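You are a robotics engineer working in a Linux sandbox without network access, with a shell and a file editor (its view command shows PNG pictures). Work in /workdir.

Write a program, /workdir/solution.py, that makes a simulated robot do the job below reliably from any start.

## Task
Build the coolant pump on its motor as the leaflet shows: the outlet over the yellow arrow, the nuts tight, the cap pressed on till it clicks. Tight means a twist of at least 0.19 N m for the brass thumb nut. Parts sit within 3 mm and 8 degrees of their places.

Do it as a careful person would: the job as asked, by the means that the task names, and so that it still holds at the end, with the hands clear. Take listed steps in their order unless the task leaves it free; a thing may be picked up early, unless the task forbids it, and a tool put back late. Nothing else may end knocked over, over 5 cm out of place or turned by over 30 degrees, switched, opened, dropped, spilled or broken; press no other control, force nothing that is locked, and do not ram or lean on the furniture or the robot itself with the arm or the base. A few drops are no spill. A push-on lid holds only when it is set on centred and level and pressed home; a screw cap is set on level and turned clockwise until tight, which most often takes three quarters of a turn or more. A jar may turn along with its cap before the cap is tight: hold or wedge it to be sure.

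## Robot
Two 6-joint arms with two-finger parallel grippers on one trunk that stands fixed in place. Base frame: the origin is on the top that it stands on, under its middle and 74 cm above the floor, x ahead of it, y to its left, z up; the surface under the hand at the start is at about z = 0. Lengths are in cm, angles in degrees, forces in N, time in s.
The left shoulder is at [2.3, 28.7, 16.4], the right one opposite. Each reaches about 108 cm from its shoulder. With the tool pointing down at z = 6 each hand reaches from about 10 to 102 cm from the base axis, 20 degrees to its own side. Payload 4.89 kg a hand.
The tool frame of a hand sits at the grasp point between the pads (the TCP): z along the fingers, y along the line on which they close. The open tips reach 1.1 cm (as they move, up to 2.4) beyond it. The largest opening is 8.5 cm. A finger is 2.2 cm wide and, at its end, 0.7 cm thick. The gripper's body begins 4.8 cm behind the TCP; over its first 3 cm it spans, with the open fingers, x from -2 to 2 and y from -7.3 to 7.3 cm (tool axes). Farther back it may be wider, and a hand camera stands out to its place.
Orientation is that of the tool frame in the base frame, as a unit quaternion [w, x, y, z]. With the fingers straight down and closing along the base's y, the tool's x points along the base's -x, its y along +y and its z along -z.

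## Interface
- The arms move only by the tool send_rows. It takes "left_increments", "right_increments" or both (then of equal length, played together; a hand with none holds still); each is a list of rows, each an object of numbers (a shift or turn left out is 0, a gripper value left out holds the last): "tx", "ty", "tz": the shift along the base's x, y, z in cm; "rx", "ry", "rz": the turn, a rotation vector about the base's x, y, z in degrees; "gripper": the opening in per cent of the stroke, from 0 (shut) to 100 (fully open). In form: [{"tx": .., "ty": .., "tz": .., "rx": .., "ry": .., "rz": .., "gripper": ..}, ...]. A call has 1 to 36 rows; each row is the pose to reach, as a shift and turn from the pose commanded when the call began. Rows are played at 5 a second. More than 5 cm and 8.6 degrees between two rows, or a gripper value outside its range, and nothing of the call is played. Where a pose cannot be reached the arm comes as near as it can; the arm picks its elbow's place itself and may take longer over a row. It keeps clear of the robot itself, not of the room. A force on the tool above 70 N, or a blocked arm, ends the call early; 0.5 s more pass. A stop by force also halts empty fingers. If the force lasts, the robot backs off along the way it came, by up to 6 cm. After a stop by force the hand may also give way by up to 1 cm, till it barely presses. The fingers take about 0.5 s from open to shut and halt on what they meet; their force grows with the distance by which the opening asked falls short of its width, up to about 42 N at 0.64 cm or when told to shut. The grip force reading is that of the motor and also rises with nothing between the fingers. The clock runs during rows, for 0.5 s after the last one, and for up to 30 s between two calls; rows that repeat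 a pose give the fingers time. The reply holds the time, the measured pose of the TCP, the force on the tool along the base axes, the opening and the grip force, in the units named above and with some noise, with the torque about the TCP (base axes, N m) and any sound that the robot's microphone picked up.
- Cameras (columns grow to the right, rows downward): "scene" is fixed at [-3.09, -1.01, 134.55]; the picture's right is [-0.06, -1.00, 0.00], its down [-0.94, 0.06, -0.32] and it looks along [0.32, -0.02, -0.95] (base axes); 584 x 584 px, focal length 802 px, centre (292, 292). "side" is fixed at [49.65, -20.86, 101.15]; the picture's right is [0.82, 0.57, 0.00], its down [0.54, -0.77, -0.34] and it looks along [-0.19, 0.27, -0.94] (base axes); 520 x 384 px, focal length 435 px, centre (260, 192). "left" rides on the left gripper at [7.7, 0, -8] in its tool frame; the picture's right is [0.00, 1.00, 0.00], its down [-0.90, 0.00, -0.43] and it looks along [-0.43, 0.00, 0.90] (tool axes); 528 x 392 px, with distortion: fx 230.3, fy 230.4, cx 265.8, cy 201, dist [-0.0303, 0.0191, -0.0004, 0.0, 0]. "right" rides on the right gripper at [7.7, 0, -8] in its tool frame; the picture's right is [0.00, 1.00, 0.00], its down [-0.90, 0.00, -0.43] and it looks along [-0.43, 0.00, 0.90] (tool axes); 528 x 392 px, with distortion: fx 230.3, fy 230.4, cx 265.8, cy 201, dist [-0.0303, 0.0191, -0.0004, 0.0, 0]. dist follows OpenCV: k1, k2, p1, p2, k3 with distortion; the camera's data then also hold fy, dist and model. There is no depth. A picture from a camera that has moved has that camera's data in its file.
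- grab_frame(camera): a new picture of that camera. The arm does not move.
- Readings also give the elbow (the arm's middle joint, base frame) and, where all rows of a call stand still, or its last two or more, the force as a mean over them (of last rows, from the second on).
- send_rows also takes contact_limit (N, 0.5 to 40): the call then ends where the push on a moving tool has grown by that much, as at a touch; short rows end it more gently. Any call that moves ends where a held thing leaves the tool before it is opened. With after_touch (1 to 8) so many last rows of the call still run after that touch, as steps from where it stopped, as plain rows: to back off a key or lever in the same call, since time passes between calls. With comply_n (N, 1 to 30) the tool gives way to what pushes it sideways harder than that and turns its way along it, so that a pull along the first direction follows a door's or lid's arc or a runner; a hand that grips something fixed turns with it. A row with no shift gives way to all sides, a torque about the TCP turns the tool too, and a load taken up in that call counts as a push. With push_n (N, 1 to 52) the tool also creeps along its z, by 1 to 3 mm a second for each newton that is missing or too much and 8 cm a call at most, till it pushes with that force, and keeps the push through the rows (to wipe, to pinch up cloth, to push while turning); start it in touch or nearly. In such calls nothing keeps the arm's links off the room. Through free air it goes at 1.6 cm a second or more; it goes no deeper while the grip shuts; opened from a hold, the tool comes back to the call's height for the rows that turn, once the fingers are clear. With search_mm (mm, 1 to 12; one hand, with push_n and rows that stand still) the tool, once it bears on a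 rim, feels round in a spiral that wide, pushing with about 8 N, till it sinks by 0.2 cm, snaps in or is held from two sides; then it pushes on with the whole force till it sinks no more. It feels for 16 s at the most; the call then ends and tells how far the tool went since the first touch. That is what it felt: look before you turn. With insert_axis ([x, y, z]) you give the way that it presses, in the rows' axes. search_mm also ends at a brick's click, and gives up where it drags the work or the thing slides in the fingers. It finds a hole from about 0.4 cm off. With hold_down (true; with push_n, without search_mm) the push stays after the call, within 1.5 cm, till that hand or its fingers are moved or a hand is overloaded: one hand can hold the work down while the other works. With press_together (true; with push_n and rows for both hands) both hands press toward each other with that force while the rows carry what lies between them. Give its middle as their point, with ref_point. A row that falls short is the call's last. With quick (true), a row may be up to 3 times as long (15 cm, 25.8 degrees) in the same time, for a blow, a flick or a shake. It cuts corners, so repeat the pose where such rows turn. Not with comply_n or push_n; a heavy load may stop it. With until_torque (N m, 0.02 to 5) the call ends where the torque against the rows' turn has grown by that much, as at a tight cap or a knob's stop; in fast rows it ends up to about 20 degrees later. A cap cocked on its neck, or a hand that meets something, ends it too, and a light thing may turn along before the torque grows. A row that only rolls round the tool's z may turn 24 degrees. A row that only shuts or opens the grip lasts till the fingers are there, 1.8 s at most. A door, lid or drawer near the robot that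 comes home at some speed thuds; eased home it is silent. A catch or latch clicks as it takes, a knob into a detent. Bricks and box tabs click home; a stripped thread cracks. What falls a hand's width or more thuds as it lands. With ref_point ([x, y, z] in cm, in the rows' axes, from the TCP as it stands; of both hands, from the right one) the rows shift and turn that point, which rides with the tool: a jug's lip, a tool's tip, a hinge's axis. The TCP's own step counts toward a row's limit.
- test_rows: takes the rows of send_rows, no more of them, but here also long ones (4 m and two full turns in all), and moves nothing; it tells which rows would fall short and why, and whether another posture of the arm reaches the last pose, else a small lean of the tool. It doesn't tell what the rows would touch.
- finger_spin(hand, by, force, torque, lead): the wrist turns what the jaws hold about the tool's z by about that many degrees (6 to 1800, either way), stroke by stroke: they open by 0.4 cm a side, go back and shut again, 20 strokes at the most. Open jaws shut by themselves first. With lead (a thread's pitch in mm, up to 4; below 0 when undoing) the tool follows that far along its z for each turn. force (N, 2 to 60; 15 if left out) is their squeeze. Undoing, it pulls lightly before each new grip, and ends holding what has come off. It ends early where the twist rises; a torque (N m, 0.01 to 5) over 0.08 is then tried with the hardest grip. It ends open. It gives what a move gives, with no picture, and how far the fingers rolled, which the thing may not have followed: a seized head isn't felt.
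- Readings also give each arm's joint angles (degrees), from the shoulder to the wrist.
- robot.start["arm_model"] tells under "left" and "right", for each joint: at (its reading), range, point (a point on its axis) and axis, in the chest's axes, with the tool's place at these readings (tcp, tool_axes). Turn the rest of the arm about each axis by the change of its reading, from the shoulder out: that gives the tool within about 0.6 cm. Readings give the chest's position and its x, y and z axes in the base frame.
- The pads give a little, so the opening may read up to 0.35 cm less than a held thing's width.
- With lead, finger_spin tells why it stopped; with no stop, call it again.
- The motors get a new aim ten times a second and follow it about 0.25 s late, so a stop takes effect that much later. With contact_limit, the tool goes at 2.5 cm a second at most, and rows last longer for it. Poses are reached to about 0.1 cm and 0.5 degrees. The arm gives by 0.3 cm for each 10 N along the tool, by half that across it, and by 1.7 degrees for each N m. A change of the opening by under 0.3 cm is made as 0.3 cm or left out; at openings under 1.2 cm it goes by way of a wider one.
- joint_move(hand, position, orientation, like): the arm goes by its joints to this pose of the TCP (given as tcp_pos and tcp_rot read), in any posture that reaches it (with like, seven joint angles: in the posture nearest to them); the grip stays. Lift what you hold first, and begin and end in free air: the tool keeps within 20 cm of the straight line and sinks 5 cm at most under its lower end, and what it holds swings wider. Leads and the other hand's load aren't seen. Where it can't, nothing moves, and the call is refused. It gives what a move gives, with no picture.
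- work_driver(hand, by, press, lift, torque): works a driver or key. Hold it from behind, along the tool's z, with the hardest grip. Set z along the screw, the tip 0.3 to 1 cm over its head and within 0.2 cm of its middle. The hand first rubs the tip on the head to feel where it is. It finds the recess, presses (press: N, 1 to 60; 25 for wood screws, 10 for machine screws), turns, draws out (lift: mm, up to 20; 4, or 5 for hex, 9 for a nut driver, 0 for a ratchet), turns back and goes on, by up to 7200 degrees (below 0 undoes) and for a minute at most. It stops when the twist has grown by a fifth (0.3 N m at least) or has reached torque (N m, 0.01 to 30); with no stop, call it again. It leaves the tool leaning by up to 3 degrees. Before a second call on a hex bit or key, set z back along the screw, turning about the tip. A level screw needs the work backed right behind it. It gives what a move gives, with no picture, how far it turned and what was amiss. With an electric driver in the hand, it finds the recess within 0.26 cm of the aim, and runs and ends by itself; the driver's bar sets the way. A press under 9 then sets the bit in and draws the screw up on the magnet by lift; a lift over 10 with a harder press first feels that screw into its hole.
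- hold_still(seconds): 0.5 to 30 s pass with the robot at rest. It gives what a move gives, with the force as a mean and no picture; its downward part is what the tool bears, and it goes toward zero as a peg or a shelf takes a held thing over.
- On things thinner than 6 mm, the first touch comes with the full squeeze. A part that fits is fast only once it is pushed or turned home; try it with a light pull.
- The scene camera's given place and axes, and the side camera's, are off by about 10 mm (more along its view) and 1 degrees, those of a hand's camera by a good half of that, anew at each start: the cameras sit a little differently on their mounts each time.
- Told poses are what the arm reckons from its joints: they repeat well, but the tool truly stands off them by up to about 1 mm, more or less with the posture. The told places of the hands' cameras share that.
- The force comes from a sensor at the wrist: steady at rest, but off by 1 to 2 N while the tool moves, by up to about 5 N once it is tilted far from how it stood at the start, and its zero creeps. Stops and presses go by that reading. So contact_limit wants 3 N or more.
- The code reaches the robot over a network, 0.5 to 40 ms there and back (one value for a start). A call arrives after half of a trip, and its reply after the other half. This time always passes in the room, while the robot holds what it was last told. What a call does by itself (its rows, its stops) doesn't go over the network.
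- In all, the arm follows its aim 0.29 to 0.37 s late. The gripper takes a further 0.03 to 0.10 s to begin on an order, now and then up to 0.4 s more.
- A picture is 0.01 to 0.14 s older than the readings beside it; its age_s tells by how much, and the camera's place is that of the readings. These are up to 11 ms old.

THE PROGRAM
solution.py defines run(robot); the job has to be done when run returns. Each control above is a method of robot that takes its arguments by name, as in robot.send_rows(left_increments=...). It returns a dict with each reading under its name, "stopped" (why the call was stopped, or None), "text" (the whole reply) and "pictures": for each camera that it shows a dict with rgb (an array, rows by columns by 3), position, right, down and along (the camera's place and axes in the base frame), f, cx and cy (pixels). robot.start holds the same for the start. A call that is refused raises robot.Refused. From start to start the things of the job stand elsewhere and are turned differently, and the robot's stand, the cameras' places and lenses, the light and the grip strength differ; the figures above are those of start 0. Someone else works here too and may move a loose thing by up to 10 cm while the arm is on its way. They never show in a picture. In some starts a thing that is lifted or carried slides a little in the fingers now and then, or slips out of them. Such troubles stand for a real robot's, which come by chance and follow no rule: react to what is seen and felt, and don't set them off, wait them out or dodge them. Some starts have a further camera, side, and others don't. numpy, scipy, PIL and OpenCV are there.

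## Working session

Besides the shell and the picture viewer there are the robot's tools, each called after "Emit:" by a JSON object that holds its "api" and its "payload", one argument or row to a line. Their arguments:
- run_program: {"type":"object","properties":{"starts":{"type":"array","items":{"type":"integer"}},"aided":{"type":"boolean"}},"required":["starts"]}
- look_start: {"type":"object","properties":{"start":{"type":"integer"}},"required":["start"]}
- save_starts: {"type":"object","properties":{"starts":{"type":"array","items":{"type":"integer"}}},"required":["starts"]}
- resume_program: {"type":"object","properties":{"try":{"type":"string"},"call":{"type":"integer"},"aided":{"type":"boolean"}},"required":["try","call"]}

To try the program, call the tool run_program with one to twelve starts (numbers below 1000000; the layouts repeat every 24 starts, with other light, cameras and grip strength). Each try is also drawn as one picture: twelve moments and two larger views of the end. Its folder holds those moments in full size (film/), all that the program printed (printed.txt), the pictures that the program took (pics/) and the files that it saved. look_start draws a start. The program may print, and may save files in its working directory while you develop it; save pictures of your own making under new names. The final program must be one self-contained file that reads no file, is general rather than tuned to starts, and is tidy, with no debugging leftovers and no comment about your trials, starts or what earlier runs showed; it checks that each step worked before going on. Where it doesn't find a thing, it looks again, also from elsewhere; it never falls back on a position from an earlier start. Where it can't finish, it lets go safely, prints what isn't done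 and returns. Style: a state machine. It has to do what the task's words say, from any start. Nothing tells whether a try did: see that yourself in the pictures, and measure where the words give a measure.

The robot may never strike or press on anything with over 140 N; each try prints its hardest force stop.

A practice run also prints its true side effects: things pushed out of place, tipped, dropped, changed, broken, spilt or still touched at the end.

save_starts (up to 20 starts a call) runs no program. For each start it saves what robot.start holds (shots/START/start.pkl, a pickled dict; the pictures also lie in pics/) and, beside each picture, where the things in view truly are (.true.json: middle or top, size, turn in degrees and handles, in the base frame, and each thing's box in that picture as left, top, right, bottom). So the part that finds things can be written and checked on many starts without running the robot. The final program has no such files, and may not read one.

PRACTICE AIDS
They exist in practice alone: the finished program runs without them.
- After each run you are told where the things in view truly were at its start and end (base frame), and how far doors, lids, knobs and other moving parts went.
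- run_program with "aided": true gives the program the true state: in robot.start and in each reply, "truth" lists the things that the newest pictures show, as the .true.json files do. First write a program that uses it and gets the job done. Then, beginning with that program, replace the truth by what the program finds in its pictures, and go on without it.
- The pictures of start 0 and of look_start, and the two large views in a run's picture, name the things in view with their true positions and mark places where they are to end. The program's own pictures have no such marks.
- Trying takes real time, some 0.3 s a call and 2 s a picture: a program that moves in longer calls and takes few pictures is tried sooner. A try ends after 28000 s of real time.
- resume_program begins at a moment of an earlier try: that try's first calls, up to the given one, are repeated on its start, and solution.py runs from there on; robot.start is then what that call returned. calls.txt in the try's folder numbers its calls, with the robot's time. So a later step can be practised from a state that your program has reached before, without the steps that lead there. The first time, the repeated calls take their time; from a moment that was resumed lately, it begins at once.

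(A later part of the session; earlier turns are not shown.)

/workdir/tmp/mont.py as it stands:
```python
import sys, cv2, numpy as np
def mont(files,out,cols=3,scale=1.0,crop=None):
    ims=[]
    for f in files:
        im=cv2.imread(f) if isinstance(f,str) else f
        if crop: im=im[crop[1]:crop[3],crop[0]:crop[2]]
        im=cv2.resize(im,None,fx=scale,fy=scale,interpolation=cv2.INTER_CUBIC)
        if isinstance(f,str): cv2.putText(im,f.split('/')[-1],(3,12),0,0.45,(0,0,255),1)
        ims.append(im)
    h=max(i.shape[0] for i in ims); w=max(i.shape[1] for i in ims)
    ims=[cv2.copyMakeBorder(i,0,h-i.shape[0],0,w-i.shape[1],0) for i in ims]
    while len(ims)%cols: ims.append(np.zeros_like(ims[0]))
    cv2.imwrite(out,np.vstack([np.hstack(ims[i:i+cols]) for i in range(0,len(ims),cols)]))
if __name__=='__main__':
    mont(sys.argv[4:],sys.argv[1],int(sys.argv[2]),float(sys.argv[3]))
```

View /workdir/tmp/o.png

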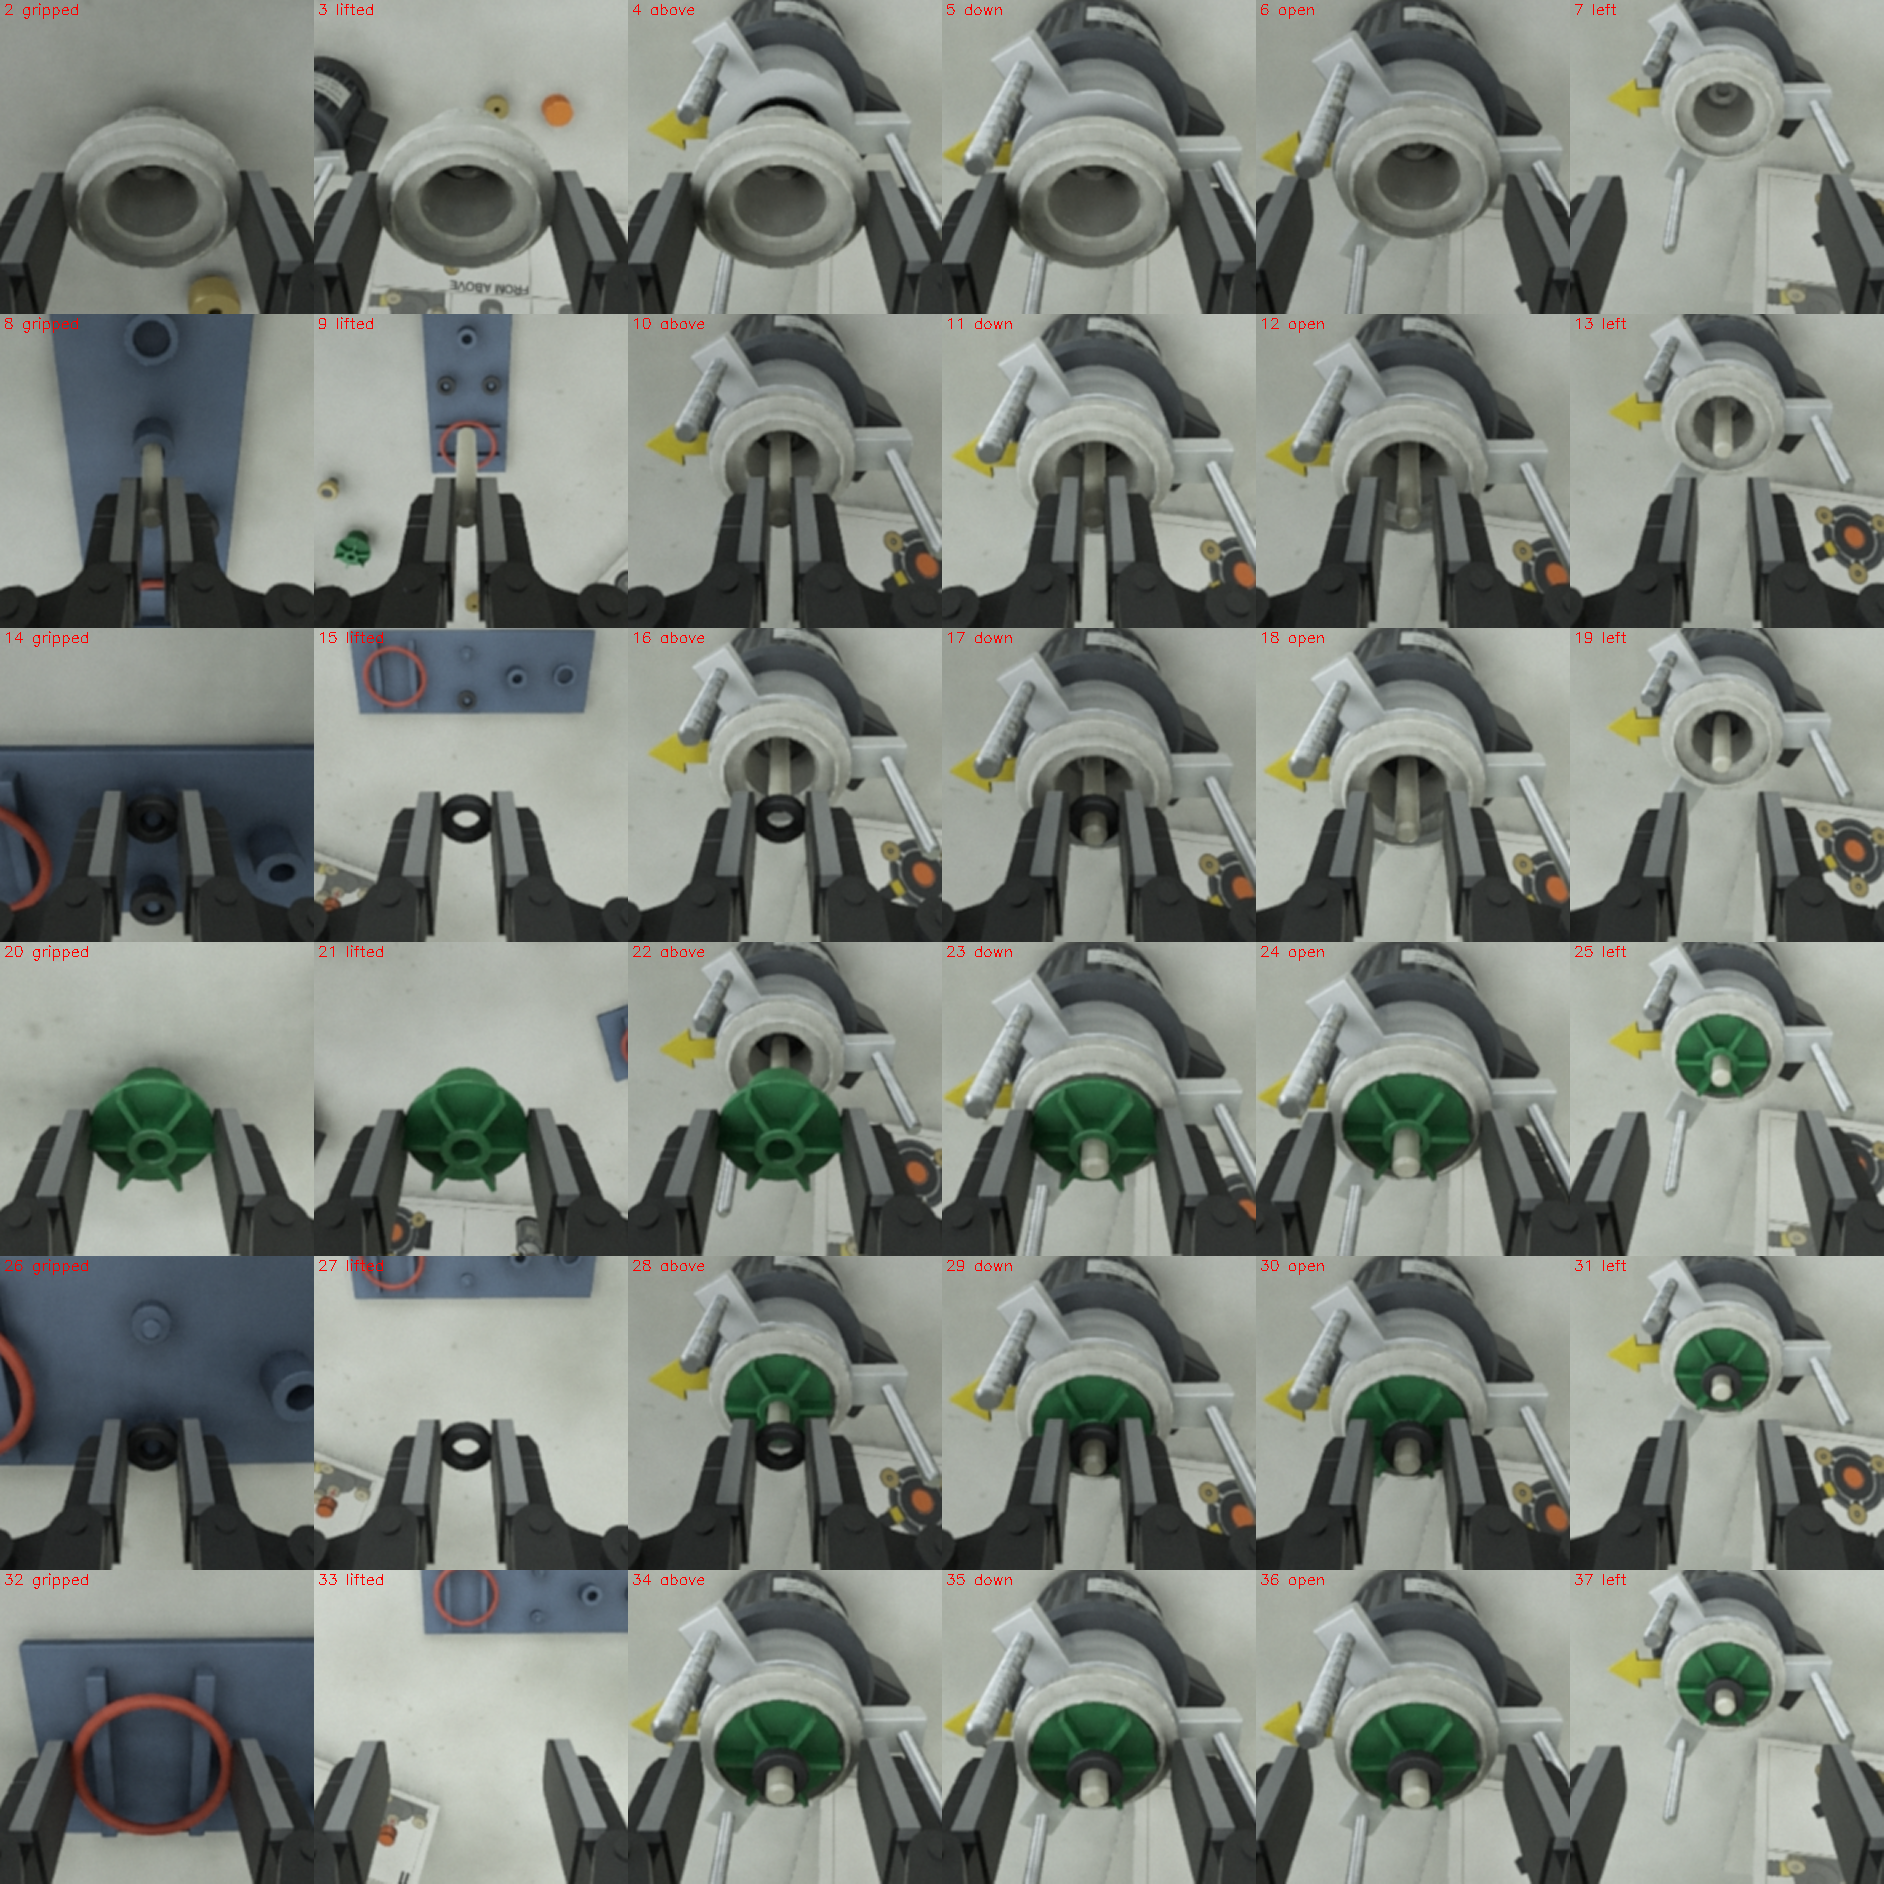

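```bash
cd /workdir; ls; ls dev tmp runs; cat solution.py; cat dev/xlib.py dev/ylib.py
```

```text
dev
pics
runs
shots
solution.py
start0
tmp
dev:
__pycache__
geo.py
shape.py
xlib.py
ylib.py

runs:
003_start0
004_start0
005_start0
006_start0
007_start24
008_start0

tmp:
__pycache__
a.py
b.py
ba.py
ba2.py
c.py
calT_005.pkl
cal_005.pkl
fit_board.png
fit_cap.png
fit_front.png
fit_impeller.png
fit_nut.png
fit_rear.png
fit_strainer.png
leaf.png
m0.png
m1.png
m2.png
m3.png
mont.py
motor.py
o.png
o1.png
o2.png
ov.py
parts.py
sh.py
import sys; sys.path.insert(0,'/workdir/dev')
from ylib import *
def run(robot):
    a=B(robot); L='left'
    a.go('right',[45,-55,40],ori(0))
    M=np.array([43.56,-22.9]); my=-86.2; yaw=my+90
    a.go(L,[45,5,30],ori(0))
    V=[]
    for y in (yaw-60,yaw):
        a.go(L,[*M,21],ori(y)); V.append(a.shotT(L,'motor'))
    x=SH.fit(motor_fn,dict(x=M[0],y=M[1],z=0,yaw=my),V,['x','y','z','yaw'])
    M=np.array([x['x'],x['y']-0.0])
    def down(z0,z1,lim=6):
        a.go(L,[*M,26],ori(yaw)); a.go(L,[*M,z0]); a.shotT(L,'above')
        st=a.go(L,[*M,z1],step=0.3,contact_limit=lim); a.still(L); a.shotT(L,'down'); return st
    def leave(w):
        a.w(L,w); a.shotT(L,'open'); a.go(L,[*M,21]); a.shotT(L,'left'); a.go(L,[*M,26])
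    a.pick(L,[36.17,-8.82],5.8,3.05,0,opening=1.5)
    down(12.4+3.05+reach(5.8)+0.5,9.4+3.05+reach(5.8)-0.4); leave(6.3)
    a.pick(L,[30.83,26.55],0.8,5.0,-68)
    down(10.4+4.4+2.43+.5,9.4+4.4+2.43-0.4); leave(1.6)
    a.pick(L,[30.6,21.6],1.8,1.42,22,opening=1.2)
    down(15.3+2.43+.5,14.4+2.43); leave(2.4)
    a.pick(L,[27.53,-1.47],4.2,2.0,0)
    down(15.3+2+reach(4.2)+.5,13.7+reach(4.2)); leave(4.9)
    a.pick(L,[34.47,23.2],1.8,1.42,22,opening=1.2)
    down(15.3+2.43+.5,13.7+2.43); leave(2.4)
    a.pick(L,[34.9,16.38],5.6,1.3,22,close=5.3,opening=1.2)
    down(14.0+reach(5.5),12.6+reach(5.5)); leave(6.3)
    a.save()
import numpy as np, time, os, pickle
from scipy.spatial.transform import Rotation as Rot
def quat_R(q): return Rot.from_quat([q[1],q[2],q[3],q[0]]).as_matrix()
def Rz(a): return Rot.from_euler('z',a,degrees=True).as_matrix()
def Ry(a): return Rot.from_euler('y',a,degrees=True).as_matrix()
def Rx(a): return Rot.from_euler('x',a,degrees=True).as_matrix()
DOWN=np.diag([-1.,1.,-1.])
def ori(yaw,tilt=0): return Rz(yaw)@Ry(-tilt)@DOWN
CP=np.array([7.7,0,-8.]); CA=np.array([-0.43,0,0.903])
class A:
    def __init__(s,robot): s.r=robot; s.last=robot.start; s.n=0; s.shots=[]; s.truth=robot.start.get('truth')
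    def pose(s,h): return np.array(s.last[h+'_tcp_pos']),quat_R(s.last[h+'_tcp_rot'])
    def rows(s,h,p,R,grip=None,step=4.,astep=8.):
        p0,R0=s.pose(h); d=np.array(p)-p0; rv=Rot.from_matrix(R@R0.T).as_rotvec(degrees=True)
        n=int(max(1,np.ceil(np.linalg.norm(d)/step),np.ceil(np.linalg.norm(rv)/astep)))
        rows=[]
        for i in range(1,n+1):
            a=d*i/n; b=rv*i/n
            r=dict(tx=a[0],ty=a[1],tz=a[2],rx=b[0],ry=b[1],rz=b[2])
            if grip is not None: r['gripper']=grip
            rows.append({k:float(v) for k,v in r.items()})
        return rows
    def go(s,h,p,R=None,grip=None,step=4.,v=False,**kw):
        if R is None: R=s.pose(h)[1]
        rows=s.rows(h,p,R,grip,step)
        s.last=s.r.send_rows(**{h+'_increments':rows},**kw)
        s.rep(h,'go',v,p)
    def rep(s,h,tag,v=False,p=None):
        l=s.last
        print(tag,h,'t',l.get('time_s'),'stop',l['stopped'],l[h+'_tcp_pos'],'want',None if p is None else np.round(p,2).tolist(),'F',l[h+'_ft_force'],'T',l[h+'_ft_torque'],'w',l[h+'_gripper_width'],l[h+'_grasp_force'])
        if v: print(s.extra())
    def extra(s):
        return ' | '.join(x for x in s.last['text'].split('\n') if not x.startswith(('left_','right_','chest','time_s')))
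    def grip(s,h,g,n=1):
        s.last=s.r.send_rows(**{h+'_increments':[dict(gripper=float(g))]*n}); s.rep(h,'grip',True)
    def shot(s,c,tag=''):
        r=s.r.grab_frame(camera=c)
        if r.get('truth'): s.truth=r['truth']
        d=dict(r['pictures'][c]); d['tag']=tag; d['cam']=c; d['state']={k:v for k,v in s.last.items() if k not in('pictures','truth','text','arm_model')}; d['truth']=r.get('truth')
        s.shots.append(d)
        return d
    def save(s): pickle.dump(s.shots,open('shots.pkl','wb'))
    def thing(s,n,k=0): return [t for t in s.truth if n in t['name']][k]
    def view(s,h,target,yaw,tilt,dist,up=0):
        R=ori(yaw,tilt); cam=np.array(target)-R@Ry(up)@CA*dist
        return cam-R@CP,R
import sys; sys.path.insert(0,'/workdir/dev')
from xlib import *
import shape as SH
def reach(w): return 2.43-5.7+np.sqrt(5.7**2-(w/2-0.6)**2)
def pol(r,a): return np.array([r*np.cos(np.radians(a)),r*np.sin(np.radians(a))])
class B(A):
    def __init__(s,robot):
        A.__init__(s,robot); s.cmd={h:A.pose(s,h) for h in('left','right')}
    def pose(s,h): return s.cmd[h]
    def meas(s,h): return A.pose(s,h)
    def go(s,h,p,R=None,grip=None,step=4.,v=False,**kw):
        if R is None: R=s.cmd[h][1]
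        p=np.array(p,float); p0=s.cmd[h][0]
        A.go(s,h,p,R,grip,step,v,**kw)
        st=s.last['stopped']; m=s.meas(h)
        if st and "row's line" in st:
            d=p-p0; s.cmd[h]=(p0+d*np.dot(m[0]-p0,d)/np.dot(d,d),R)
        elif st or 'push_n' in kw or 'comply_n' in kw: s.cmd[h]=m
        else: s.cmd[h]=(p,R)
        return st
    def still(s,h,t=0.5): s.last=s.r.hold_still(seconds=t); s.rep(h,'still',True)
    def push(s,h,n=3,**kw):
        s.last=s.r.send_rows(**{h+'_increments':[{'tz':0.}]*n},**kw); s.rep(h,'push',True); s.cmd[h]=s.meas(h)
    def w(s,h,w,n=1): s.grip(h,min(100,w/8.5*100),n)
    def shotT(s,h,tag=''):
        d=s.shot(h,tag); d['R']=SH.camR(d)@SH.CT.T; d['tcp']=s.meas(h)[0]; d['w']=s.last[h+'_gripper_width']; d['position']=d['tcp']+d['R']@[7.7,0,-8]; return d
    def pick(s,h,xy,w,tip,yaw,close=0,opening=2.):
        s.go(h,[*xy,26],ori(yaw),grip=min(100,(w+opening)/8.5*100))
        s.go(h,[*xy,tip+reach(w)+2]); s.go(h,[*xy,tip+reach(w)],step=1,contact_limit=10)
        s.w(h,close,2); s.shotT(h,'gripped')
        s.go(h,[*xy,tip+reach(w)+3],step=1); s.go(h,[*xy,26]); s.shotT(h,'lifted')
def motor_fn(x,s):
    st=[pol(4.5,a) for a in(60,180,300)]; zf=12.4
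    c=[(0,0,1.83,zf),(0,0,3.1,zf)]
    f=[(*p,.29,zf+.3,17.5) for p in st]; l=[]
    for a in (60,180,300):
        R=Rz(a); w=.77; e=5.27
        l+=[(R@[3.2,w,zf],R@[e,w,zf]),(R@[3.2,-w,zf],R@[e,-w,zf]),(R@[e,w,zf],R@[e,-w,zf])]
    return dict(c=c,f=f,l=l),np.array([x['x'],x['y'],x['z']]),Rz(x['yaw'])
```

```bash
cd /workdir; cat runs/008*/calls.txt | cut -c1-200; cat runs/008*/printed.txt | cut -c1-250 | tail -70
```

```text
1 2.1 s send_rows
2 3.5 s send_rows
3 6.0 s send_rows
4 6.0 s grab_frame
5 8.2 s send_rows
6 8.2 s grab_frame
7 10.2 s send_rows
8 11.8 s send_rows
9 13.2 s send_rows
10 15.1 s send_rows
11 15.2 s grab_frame
12 16.4 s send_rows
13 18.1 s send_rows
14 18.1 s grab_frame
15 19.5 s send_rows
16 20.8 s send_rows
17 20.8 s grab_frame
18 23.2 s send_rows
19 24.3 s hold_still
20 24.3 s grab_frame
21 25.3 s send_rows
22 25.3 s grab_frame
23 26.4 s send_rows
24 26.4 s grab_frame
25 27.4 s send_rows
26 30.8 s send_rows
27 32.5 s send_rows
28 33.9 s send_rows
29 35.2 s send_rows
30 35.2 s grab_frame
31 36.5 s send_rows
32 37.9 s send_rows
33 37.9 s grab_frame
34 41.2 s send_rows
35 42.4 s send_rows
36 42.4 s grab_frame
37 44.2 s send_rows
38 45.2 s hold_still
39 45.3 s grab_frame
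40 46.3 s send_rows
41 46.3 s grab_frame
42 47.4 s send_rows
43 47.4 s grab_frame
44 48.5 s send_rows
45 51.6 s send_rows
46 53.5 s send_rows
47 55.0 s send_rows
48 56.4 s send_rows
49 56.4 s grab_frame
50 57.6 s send_rows
51 59.3 s send_rows
52 59.3 s grab_frame
53 62.4 s send_rows
54 63.4 s send_rows
55 63.4 s grab_frame
56 66.0 s send_rows
57 67.0 s hold_still
58 67.0 s grab_frame
59 68.9 s send_rows
60 68.9 s grab_frame
61 70.0 s send_rows
62 70.0 s grab_frame
63 71.0 s send_rows
64 73.2 s send_rows
65 74.8 s send_rows
66 76.3 s send_rows
67 78.2 s send_rows
68 78.2 s grab_frame
69 79.4 s send_rows
70 81.1 s send_rows
71 81.1 s grab_frame
72 83.2 s send_rows
73 84.2 s send_rows
74 84.2 s grab_frame
75 87.7 s send_rows
76 88.7 s hold_still
77 88.7 s grab_frame
78 89.7 s send_rows
79 89.7 s grab_frame
80 90.8 s send_rows
81 90.8 s grab_frame
82 91.8 s send_rows
83 95.0 s send_rows
84 96.9 s send_rows
85 98.3 s send_rows
86 99.6 s send_rows
87 99.6 s grab_frame
88 100.9 s send_rows
89 102.5 s send_rows
90 102.5 s grab_frame
91 105.7 s send_rows
92 106.7 s send_rows
93 106.7 s grab_frame
94 109.1 s send_rows
95 110.1 s hold_still
96 110.1 s grab_frame
97 111.2 s send_rows
98 111.2 s grab_frame
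99 112.2 s send_rows
100 112.2 s grab_frame
101 113.3 s send_rows
102 116.1 s send_rows
103 118.0 s send_rows
104 119.4 s send_rows
105 120.8 s send_rows
106 120.9 s grab_frame
107 122.1 s send_rows
108 123.8 s send_rows
109 123.8 s grab_frame
110 126.6 s send_rows
111 127.9 s send_rows
112 127.9 s grab_frame
113 129.1 s send_rows
114 130.1 s hold_still
115 130.1 s grab_frame
116 130.9 s send_rows
117 130.9 s grab_frame
118 132.0 s send_rows
119 132.0 s grab_frame
120 133.1 s send_rows
still left t 45.2 stop None [43.52, -22.88, 16.8] want None F [-0.2, 0.2, 0.6] T [-0.04, -0.03, 0.02] w 0.79 42.0

grip left t 46.3 stop None [43.52, -22.88, 16.8] want None F [0.0, 0.5, 0.6] T [-0.08, 0.0, 0.02] w 1.65 0.0
left joints allow a turn about the tool's z of: [220.0, -120.0]
go left t 47.4 stop None [43.54, -22.85, 20.98] want [43.52, -22.84, 21.0] F [0.2, 0.6, -1.0] T [-0.1, 0.05, 0.0] w 1.65 0.1
go left t 48.5 stop None [43.54, -22.85, 26.02] want [43.52, -22.84, 26.0] F [-0.2, 0.0, -0.9] T [-0.01, 0.0, -0.02] w 1.65 0.1
go left t 51.6 stop None [30.58, 21.62, 25.98] want [30.6, 21.6, 26.0] F [-0.1, 0.3, -0.2] T [-0.06, -0.01, 0.01] w 3.04 0.0
go left t 53.5 stop None [30.54, 21.58, 5.83] want [30.6, 21.6, 5.84] F [0.0, 0.3, 0.1] T [-0.04, 0.01, 0.02] w 3.04 0.1
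go left t 55.0 stop None [30.57, 21.58, 3.89] want [30.6, 21.6, 3.84] F [-0.2, 0.2, 0.1] T [-0.02, -0.01, 0.02] w 3.04 0.0
grip left t 56.4 stop None [30.57, 21.58, 3.9] want None F [0.1, 0.2, 0.4] T [-0.05, 0.02, 0.02] w 1.82 41.7
left joints allow a turn about the tool's z of: [210.0, -130.0]
go left t 57.6 stop None [30.58, 21.56, 6.85] want [30.6, 21.6, 6.84] F [0.0, 0.2, -0.8] T [-0.04, 0.01, -0.02] w 1.82 41.7
go left t 59.3 stop None [30.55, 21.59, 25.96] want [30.6, 21.6, 26.0] F [0.0, 0.3, -1.2] T [-0.06, 0.02, -0.01] w 1.82 42.0
go left t 62.4 stop None [43.45, -22.89, 26.0] want [43.52, -22.84, 26.0] F [0.3, 0.7, -0.6] T [-0.11, 0.06, 0.01] w 1.82 41.1
go left t 63.4 stop None [43.52, -22.79, 18.28] want [43.52, -22.84, 18.23] F [0.1, -0.2, 0.2] T [0.02, 0.03, 0.02] w 1.82 41.8
go left t 66.0 stop None [43.52, -22.83, 16.8] want [43.52, -22.84, 16.83] F [-0.2, 0.5, 0.1] T [-0.08, -0.02, 0.03] w 1.82 41.3
still left t 67.0 stop None [43.52, -22.83, 16.8] want None F [-0.1, 0.6, 0.1] T [-0.09, -0.01, 0.03] w 1.82 42.3

grip left t 68.9 stop None [43.52, -22.83, 16.84] want None F [0.2, 0.2, 0.3] T [-0.02, 0.05, 0.01] w 2.38 0.0
left joints allow a turn about the tool's z of: [220.0, -120.0]
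go left t 70.0 stop None [43.52, -22.82, 20.99] want [43.52, -22.84, 21.0] F [0.4, 0.4, -0.2] T [-0.05, 0.06, 0.0] w 2.38 0.0
go left t 71.0 stop None [43.5, -22.83, 26.04] want [43.52, -22.84, 26.0] F [0.2, 0.1, -0.8] T [-0.01, 0.04, 0.0] w 2.38 0.1
go left t 73.2 stop None [27.46, -1.43, 25.98] want [27.53, -1.47, 26.0] F [0.3, 0.2, -0.3] T [-0.02, 0.06, 0.01] w 6.27 0.1
go left t 74.8 stop None [27.53, -1.48, 6.24] want [27.53, -1.47, 6.23] F [0.1, 0.3, 0.3] T [-0.07, 0.03, 0.02] w 6.27 0.0
go left t 76.3 stop None [27.48, -1.44, 4.23] want [27.53, -1.47, 4.23] F [0.2, 0.4, 0.2] T [-0.05, 0.05, 0.02] w 6.27 0.0
grip left t 78.2 stop None [27.49, -1.46, 4.27] want None F [0.4, 0.4, 0.3] T [-0.04, 0.09, 0.02] w 4.16 41.5
left joints allow a turn about the tool's z of: [220.0, -120.0]
go left t 79.4 stop None [27.48, -1.44, 7.23] want [27.53, -1.47, 7.23] F [0.1, -0.1, -1.4] T [0.01, 0.04, 0.01] w 4.16 41.5
go left t 81.1 stop None [27.49, -1.43, 26.04] want [27.53, -1.47, 26.0] F [0.7, -0.1, -1.2] T [0.02, 0.12, 0.0] w 4.16 41.6
go left t 83.2 stop None [43.53, -22.86, 26.03] want [43.52, -22.84, 26.0] F [0.1, 0.8, -0.6] T [-0.14, 0.04, 0.0] w 4.16 41.4
go left t 84.2 stop None [43.54, -22.83, 19.98] want [43.52, -22.84, 20.03] F [0.5, -0.2, -0.3] T [0.04, 0.08, 0.02] w 4.16 41.4
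go left t 87.7 stop None [43.52, -22.86, 15.88] want [43.52, -22.84, 15.93] F [0.2, 0.0, 0.0] T [0.0, 0.05, 0.0] w 4.16 41.4
still left t 88.7 stop None [43.52, -22.86, 15.9] want None F [0.3, -0.3, 0.2] T [0.04, 0.07, 0.01] w 4.16 41.5

grip left t 89.7 stop None [43.52, -22.86, 15.9] want None F [0.1, 0.0, 0.8] T [0.0, 0.05, 0.01] w 4.92 0.0
left joints allow a turn about the tool's z of: [220.0, -120.0]
go left t 90.8 stop None [43.5, -22.85, 21.0] want [43.52, -22.84, 21.0] F [0.3, 0.2, -0.3] T [-0.03, 0.07, -0.01] w 4.92 0.1
go left t 91.8 stop None [43.51, -22.86, 26.06] want [43.52, -22.84, 26.0] F [0.0, 0.1, -0.4] T [-0.03, 0.01, -0.01] w 4.92 0.1
go left t 95.0 stop None [34.4, 23.19, 25.98] want [34.47, 23.2, 26.0] F [0.3, -0.3, 0.1] T [0.06, 0.04, -0.02] w 3.04 0.1
go left t 96.9 stop None [34.45, 23.17, 5.84] want [34.47, 23.2, 5.84] F [0.2, 0.0, 0.3] T [-0.01, 0.05, 0.02] w 3.0 0.0
go left t 98.3 stop None [34.46, 23.17, 3.86] want [34.47, 23.2, 3.84] F [0.1, 0.3, -0.1] T [-0.05, 0.02, 0.03] w 3.0 0.1
grip left t 99.6 stop None [34.47, 23.17, 3.87] want None F [0.0, 0.2, 0.8] T [-0.03, -0.01, 0.02] w 1.82 41.5
left joints allow a turn about the tool's z of: [200.0, -140.0]
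go left t 100.9 stop None [34.43, 23.14, 6.89] want [34.47, 23.2, 6.84] F [0.4, -0.1, -0.2] T [0.0, 0.05, -0.01] w 1.82 42.1
go left t 102.5 stop None [34.44, 23.18, 26.07] want [34.47, 23.2, 26.0] F [0.2, 0.5, -0.8] T [-0.08, 0.02, -0.01] w 1.82 41.9
go left t 105.7 stop None [43.48, -22.85, 26.03] want [43.52, -22.84, 26.0] F [-0.3, 1.4, 0.1] T [-0.19, -0.04, 0.0] w 1.82 42.2
go left t 106.7 stop None [43.53, -22.85, 18.22] want [43.52, -22.84, 18.23] F [-0.2, 0.2, 0.0] T [-0.02, -0.02, 0.01] w 1.82 41.8
go left t 109.1 stop stopped in row 8 (left hand): the force on the tool changed by as much as was asked; the commanded pose now lies on the row's line, as far along as the tool got [43.52, -22.85, 16.68] want [43.52, -22.84, 16.13] F [0.0, 0.5, 0.7]
still left t 110.1 stop None [43.52, -22.85, 16.68] want None F [0.2, 0.4, 0.5] T [-0.08, 0.04, 0.0] w 1.82 42.4

grip left t 111.2 stop None [43.52, -22.85, 16.68] want None F [0.3, 0.5, 0.0] T [-0.06, 0.06, 0.01] w 2.38 0.0
left joints allow a turn about the tool's z of: [220.0, -120.0]
go left t 112.2 stop None [43.51, -22.84, 20.98] want [43.52, -22.84, 21.0] F [-0.1, 0.4, -0.5] T [-0.08, 0.0, -0.01] w 2.38 0.0
go left t 113.3 stop None [43.52, -22.86, 26.02] want [43.52, -22.84, 26.0] F [0.1, 0.3, -1.1] T [-0.05, 0.04, 0.0] w 2.38 0.1
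go left t 116.1 stop None [34.87, 16.37, 25.92] want [34.9, 16.38, 26.0] F [0.0, 0.0, -0.1] T [0.01, 0.02, 0.02] w 6.86 0.0
go left t 118.0 stop None [34.86, 16.36, 5.24] want [34.9, 16.38, 5.29] F [0.2, 0.3, 0.5] T [-0.07, 0.03, 0.03] w 6.86 0.1
go left t 119.4 stop None [34.87, 16.34, 3.25] want [34.9, 16.38, 3.29] F [0.5, 0.0, 0.1] T [-0.01, 0.09, 0.02] w 6.86 0.1
grip left t 120.8 stop None [34.87, 16.33, 3.26] want None F [0.2, 0.2, -0.2] T [-0.03, 0.04, 0.01] w 5.25 1.4
left joints allow a turn about the tool's z of: [210.0, -130.0]
go left t 122.1 stop None [34.87, 16.41, 6.28] want [34.9, 16.38, 6.29] F [0.0, 0.0, -0.7] T [-0.01, 0.02, -0.01] w 5.15 0.0
go left t 123.8 stop None [34.85, 16.41, 25.96] want [34.9, 16.38, 26.0] F [0.3, 0.0, -0.6] T [0.01, 0.05, -0.01] w 5.15 0.0
go left t 126.6 stop None [43.49, -22.86, 25.95] want [43.52, -22.84, 26.0] F [-0.1, 0.5, -0.5] T [-0.08, 0.01, 0.01] w 5.15 0.1
go left t 127.9 stop None [43.53, -22.87, 15.97] want [43.52, -22.84, 16.01] F [0.1, -0.2, 0.3] T [0.02, 0.02, 0.02] w 5.15 0.0
go left t 129.1 stop stopped in row 3 (left hand): the force on the tool changed by as much as was asked; the commanded pose now lies on the row's line, as far along as the tool got [43.5, -22.9, 15.86] want [43.52, -22.84, 14.61] F [0.0, -0.5, 0.7] 
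still left t 130.1 stop None [43.5, -22.89, 15.88] want None F [-0.2, 0.0, 0.6] T [-0.01, -0.01, 0.01] w 5.15 0.0

grip left t 130.9 stop None [43.51, -22.96, 15.91] want None F [0.1, -3.1, 0.5] T [0.02, -0.01, 0.01] w 6.34 0.1
left joints allow a turn about the tool's z of: [220.0, -120.0]
go left t 132.0 stop None [43.51, -22.86, 21.01] want [43.52, -22.84, 21.0] F [0.1, 0.1, -0.7] T [-0.03, 0.04, -0.02] w 6.37 0.1
go left t 133.1 stop None [43.52, -22.88, 26.03] want [43.52, -22.84, 26.0] F [0.0, 0.4, -0.4] T [-0.07, 0.0, 0.0] w 6.37 0.2
```

```bash
cd /workdir; cat tmp/sh.py; cat dev/shape.py; ls runs/008_start0 runs/008_start0/pics | head -80
```

```text
import sys,pickle,cv2,glob,numpy as np
sys.path.insert(0,'/workdir/tmp')
from mont import mont
# usage: sh.py run cols scale idx... [crop=x0,y0,x1,y1]
run=sys.argv[1]
d=sorted(glob.glob(f'/workdir/runs/{run}*'))[-1]
S=pickle.load(open(d+'/shots.pkl','rb'))
crop=None; idx=[]
for x in sys.argv[4:]:
    if x.startswith('crop='): crop=[int(v) for v in x[5:].split(',')]
    elif ':' in x: a,b=x.split(':'); idx+=list(range(int(a),min(int(b),len(S))))
    else: idx.append(int(x))
ims=[]
for i in idx:
    im=np.ascontiguousarray(S[i]['rgb'][:,:,::-1])
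    if crop: im=im[crop[1]:crop[3],crop[0]:crop[2]]
    im=cv2.resize(im,None,fx=float(sys.argv[3]),fy=float(sys.argv[3]),interpolation=cv2.INTER_CUBIC)
    cv2.putText(im,f"{i} {S[i]['tag']}",(3,14),0,0.5,(0,0,255),1); ims.append(im)
mont(ims,'/workdir/tmp/o.png',int(sys.argv[2]))
print(d,len(S))
import sys; sys.path.insert(0,'/workdir/dev'); sys.path.insert(0,'/workdir/tmp')
from geo import *
from mont import mont
from scipy import ndimage as ndi
CT=np.array([[0,1,0],[-0.9027,0,-0.4303],[-0.4303,0,0.9027]]).T
def loadT(run):
    S=load(run)
    for s in S:
        if s['cam'] in('left','right'):
            s['R']=camR(s)@CT.T; s['tcp']=np.array(s['state'][s['cam']+'_tcp_pos']); s['w']=s['state'][s['cam']+'_gripper_width']
            s['position']=s['tcp']+s['R']@[7.7,0,-8]
    return S
CAL=pickle.load(open('/workdir/tmp/calT_005.pkl','rb'))
def reach(w): return 2.43-5.7+np.sqrt(5.7**2-(w/2-0.6)**2)
def samples(m,eye,ns):
    P=[];T=[];I=[]
    for k,(cx,cy,r,z) in enumerate(m.get('c',[])):
        a=np.arange(ns[k])*2*np.pi/ns[k]
        P.append(np.c_[cx+r*np.cos(a),cy+r*np.sin(a),z+0*a]); T.append(np.c_[-np.sin(a),np.cos(a),0*a])
    for cx,cy,r,z0,z1 in m.get('f',[]):
        d=eye[:2]-[cx,cy]; b=np.arctan2(d[1],d[0]); h=np.arccos(min(1,r/np.linalg.norm(d)))
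        for a in(b-h,b+h):
            z=np.linspace(z0,z1,10)[1:-1]
            P.append(np.c_[cx+r*np.cos(a)+0*z,cy+r*np.sin(a)+0*z,z]); T.append(np.tile([0,0,1.],(len(z),1)))
    for p,q in m.get('l',[]):
        p=np.array(p,float);q=np.array(q,float); t=np.linspace(0,1,12)[1:-1,None]
        P.append(p+(q-p)*t); T.append(np.tile((q-p)/np.linalg.norm(q-p),(len(t),1)))
    return np.vstack(P),np.vstack(T)
def visible(m,P,eye):
    d=eye-P; d/=np.linalg.norm(d,axis=1,keepdims=True)
    Q=P[:,None]+d[:,None]*np.r_[np.arange(0.04,1,0.05),np.arange(1,8,0.15)][None,:,None]
    ok=np.ones(len(P),bool); e=0.02
    for cx,cy,ri,ro,z0,z1 in m.get('s',[]):
        r=np.hypot(Q[...,0]-cx,Q[...,1]-cy)
        ok&=~((r>ri+(e if ri>0 else -1))&(r<ro-e)&(Q[...,2]>z0+e)&(Q[...,2]<z1-e)).any(1)
    return ok
def nofinger(s,Pw,eye,owner=None):
    o=owner or s
    d=eye-Pw; L=np.linalg.norm(d,axis=1,keepdims=True); d/=L
    Q=(Pw[:,None]+d[:,None]*(L[:,None]*np.linspace(0.005,0.8,150)[None,:,None])-o['tcp'])@o['R']
    y=abs(Q[...,1])-o['w']/2; z=Q[...,2]-reach(o['w']); x=abs(Q[...,0])
    return ~(((y>-0.08)&(y<1.6)&(z<0.1)&(z>-5)&(x<1.25))|((y>-.6)&(y<4)&(z<-3.5)&(z>-8)&(x<2))).any(1)
def fit(fn,x0,views,free,its=(3,2,1.5,1.2,1.2),prior=0.3,show=None,zoom=5,half=45):
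    # fn(x,view)->(model,origin,R)
    x=dict(x0); ns=[int(np.clip(c[2]*30,16,64)) for c in fn(x,views[0])[0].get('c',[])]
    for s in views:
        if 'lab' not in s: s['lab']=cv2.GaussianBlur(s['rgb'].astype(np.float32),(0,0),0.5)
    def pts(x,s):
        m,o,R=fn(x,s); cal=CAL[s['cam']]; eye=campose(s,cal)[0]; e=(eye-o)@R
        P,T=samples(m,e,ns); return m,P,T,o,R,e,eye,cal
    for win in its:
        obs=[]
        for s in views:
            m,P,T,o,R,e,eye,cal=pts(x,s); Pw=o+P@R.T
            ok=visible(m,P,e)&nofinger(s,Pw,eye)
            if 'owner' in s: ok&=nofinger(s,Pw,eye,s['owner'])
            u=proj(s,Pw,cal); t=proj(s,Pw+T@R.T*0.01,cal)-u; t/=np.linalg.norm(t,axis=1,keepdims=True)+1e-9; n=np.c_[-t[:,1],t[:,0]]
            ok&=(u>4).all(1)&(u<[524,388]).all(1)
            k=np.arange(-win-0.75,win+0.76,0.25)
            G=0
            for dt in(-1,0,1):
                q=u[:,None]+n[:,None]*k[None,:,None]+t[:,None]*dt
                G=G+np.stack([ndi.map_coordinates(s['lab'][...,c],[q[...,1],q[...,0]],order=3 if 0 else 1,mode='nearest') for c in range(3)],-1)/3
            g=np.linalg.norm(G[:,4:]-G[:,:-4],axis=-1); kk=k[2:-2]
            j=g.argmax(1); ok&=(j>0)&(j<g.shape[1]-1); j=np.clip(j,1,g.shape[1]-2); r=np.arange(len(j))
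            a,b,c=g[r,j-1],g[r,j],g[r,j+1]; off=kk[j]+0.25*0.5*(a-c)/(a-2*b+c-1e-9)
            w=ok*np.clip((b-3)/15,0,1)
            obs.append((u+n*off[:,None],n,np.sqrt(w),ok))
        def res(v):
            y=dict(x); y.update(zip(free,v)); out=[]
            for s,(q,n,w,ok) in zip(views,obs):
                m,P,T,o,R,e,eye,cal=pts(y,s); out.append((((proj(s,o+P@R.T,cal)-q)*n).sum(1)*w)[w>0])
            out.append((v-[x0[k] for k in free])*prior)
            return np.concatenate(out)
        if not free: break
        r=least_squares(res,[x[k] for k in free],loss='cauchy',f_scale=0.4); x.update(zip(free,r.x))
    if free:
        sd=np.sqrt(np.diag(np.linalg.inv(r.jac.T@r.jac)))*0.5
        print(' '.join(f'{k}={x[k]:.3f}({e:.3f})' for k,e in zip(free,sd)),'| med',np.median(abs(r.fun)).round(3),len(r.fun))
    ims=[]
    for s in views:
        m,P,T,o,R,e,eye,cal=pts(x,s); Pw=o+P@R.T; ok=visible(m,P,e)&nofinger(s,Pw,eye); u=proj(s,Pw,cal)
        c=(u.min(0)+u.max(0))/2; hf=max((u.max(0)-u.min(0)).max()/2+6,15); z=230/hf
        M=np.array([[z,0,230-z*c[0]],[0,z,230-z*c[1]]]); im=cv2.warpAffine(np.ascontiguousarray(s['rgb'][:,:,::-1]),M,(460,460),flags=cv2.INTER_CUBIC)
        if show=='bright': im=(255*(im/255.)**0.55).astype(np.uint8)
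        for q in u[ok]: cv2.circle(im,tuple(np.round((M@[*q,1])*8).astype(int)),9,(255,0,255),-1,cv2.LINE_AA,3)
        ims.append(im)
    mont(ims[:12],'/workdir/tmp/o.png',4)
    return x
def Rz(a): return Rot.from_euler('z',a,degrees=True).as_matrix()
def pol(r,a): return r*np.cos(np.radians(a)),r*np.sin(np.radians(a))
runs/008_start0:
calls.txt
film
film.png
pics
printed.txt
shots.pkl
solution.py

runs/008_start0/pics:
000_left.json
000_left.png
000_right.json
000_right.png
000_scene.json
000_scene.png
000_side.json
000_side.png
005_left.json
005_left.png
007_left.json
007_left.png
013_left.json
013_left.png
017_left.json
017_left.png
020_left.json
020_left.png
024_left.json
024_left.png
026_left.json
026_left.png
028_left.json
028_left.png
035_left.json
035_left.png
039_left.json
039_left.png
043_left.json
043_left.png
046_left.json
046_left.png
048_left.json
048_left.png
050_left.json
050_left.png
058_left.json
058_left.png
062_left.json
062_left.png
065_left.json
065_left.png
069_left.json
069_left.png
071_left.json
071_left.png
073_left.json
073_left.png
081_left.json
081_left.png
084_left.json
084_left.png
088_left.json
088_left.png
092_left.json
092_left.png
094_left.json
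094_left.png
096_left.json
096_left.png
103_left.json
103_left.png
107_left.json
107_left.png
111_left.json
111_left.png
114_left.json
114_left.png
116_left.json
116_left.png
```

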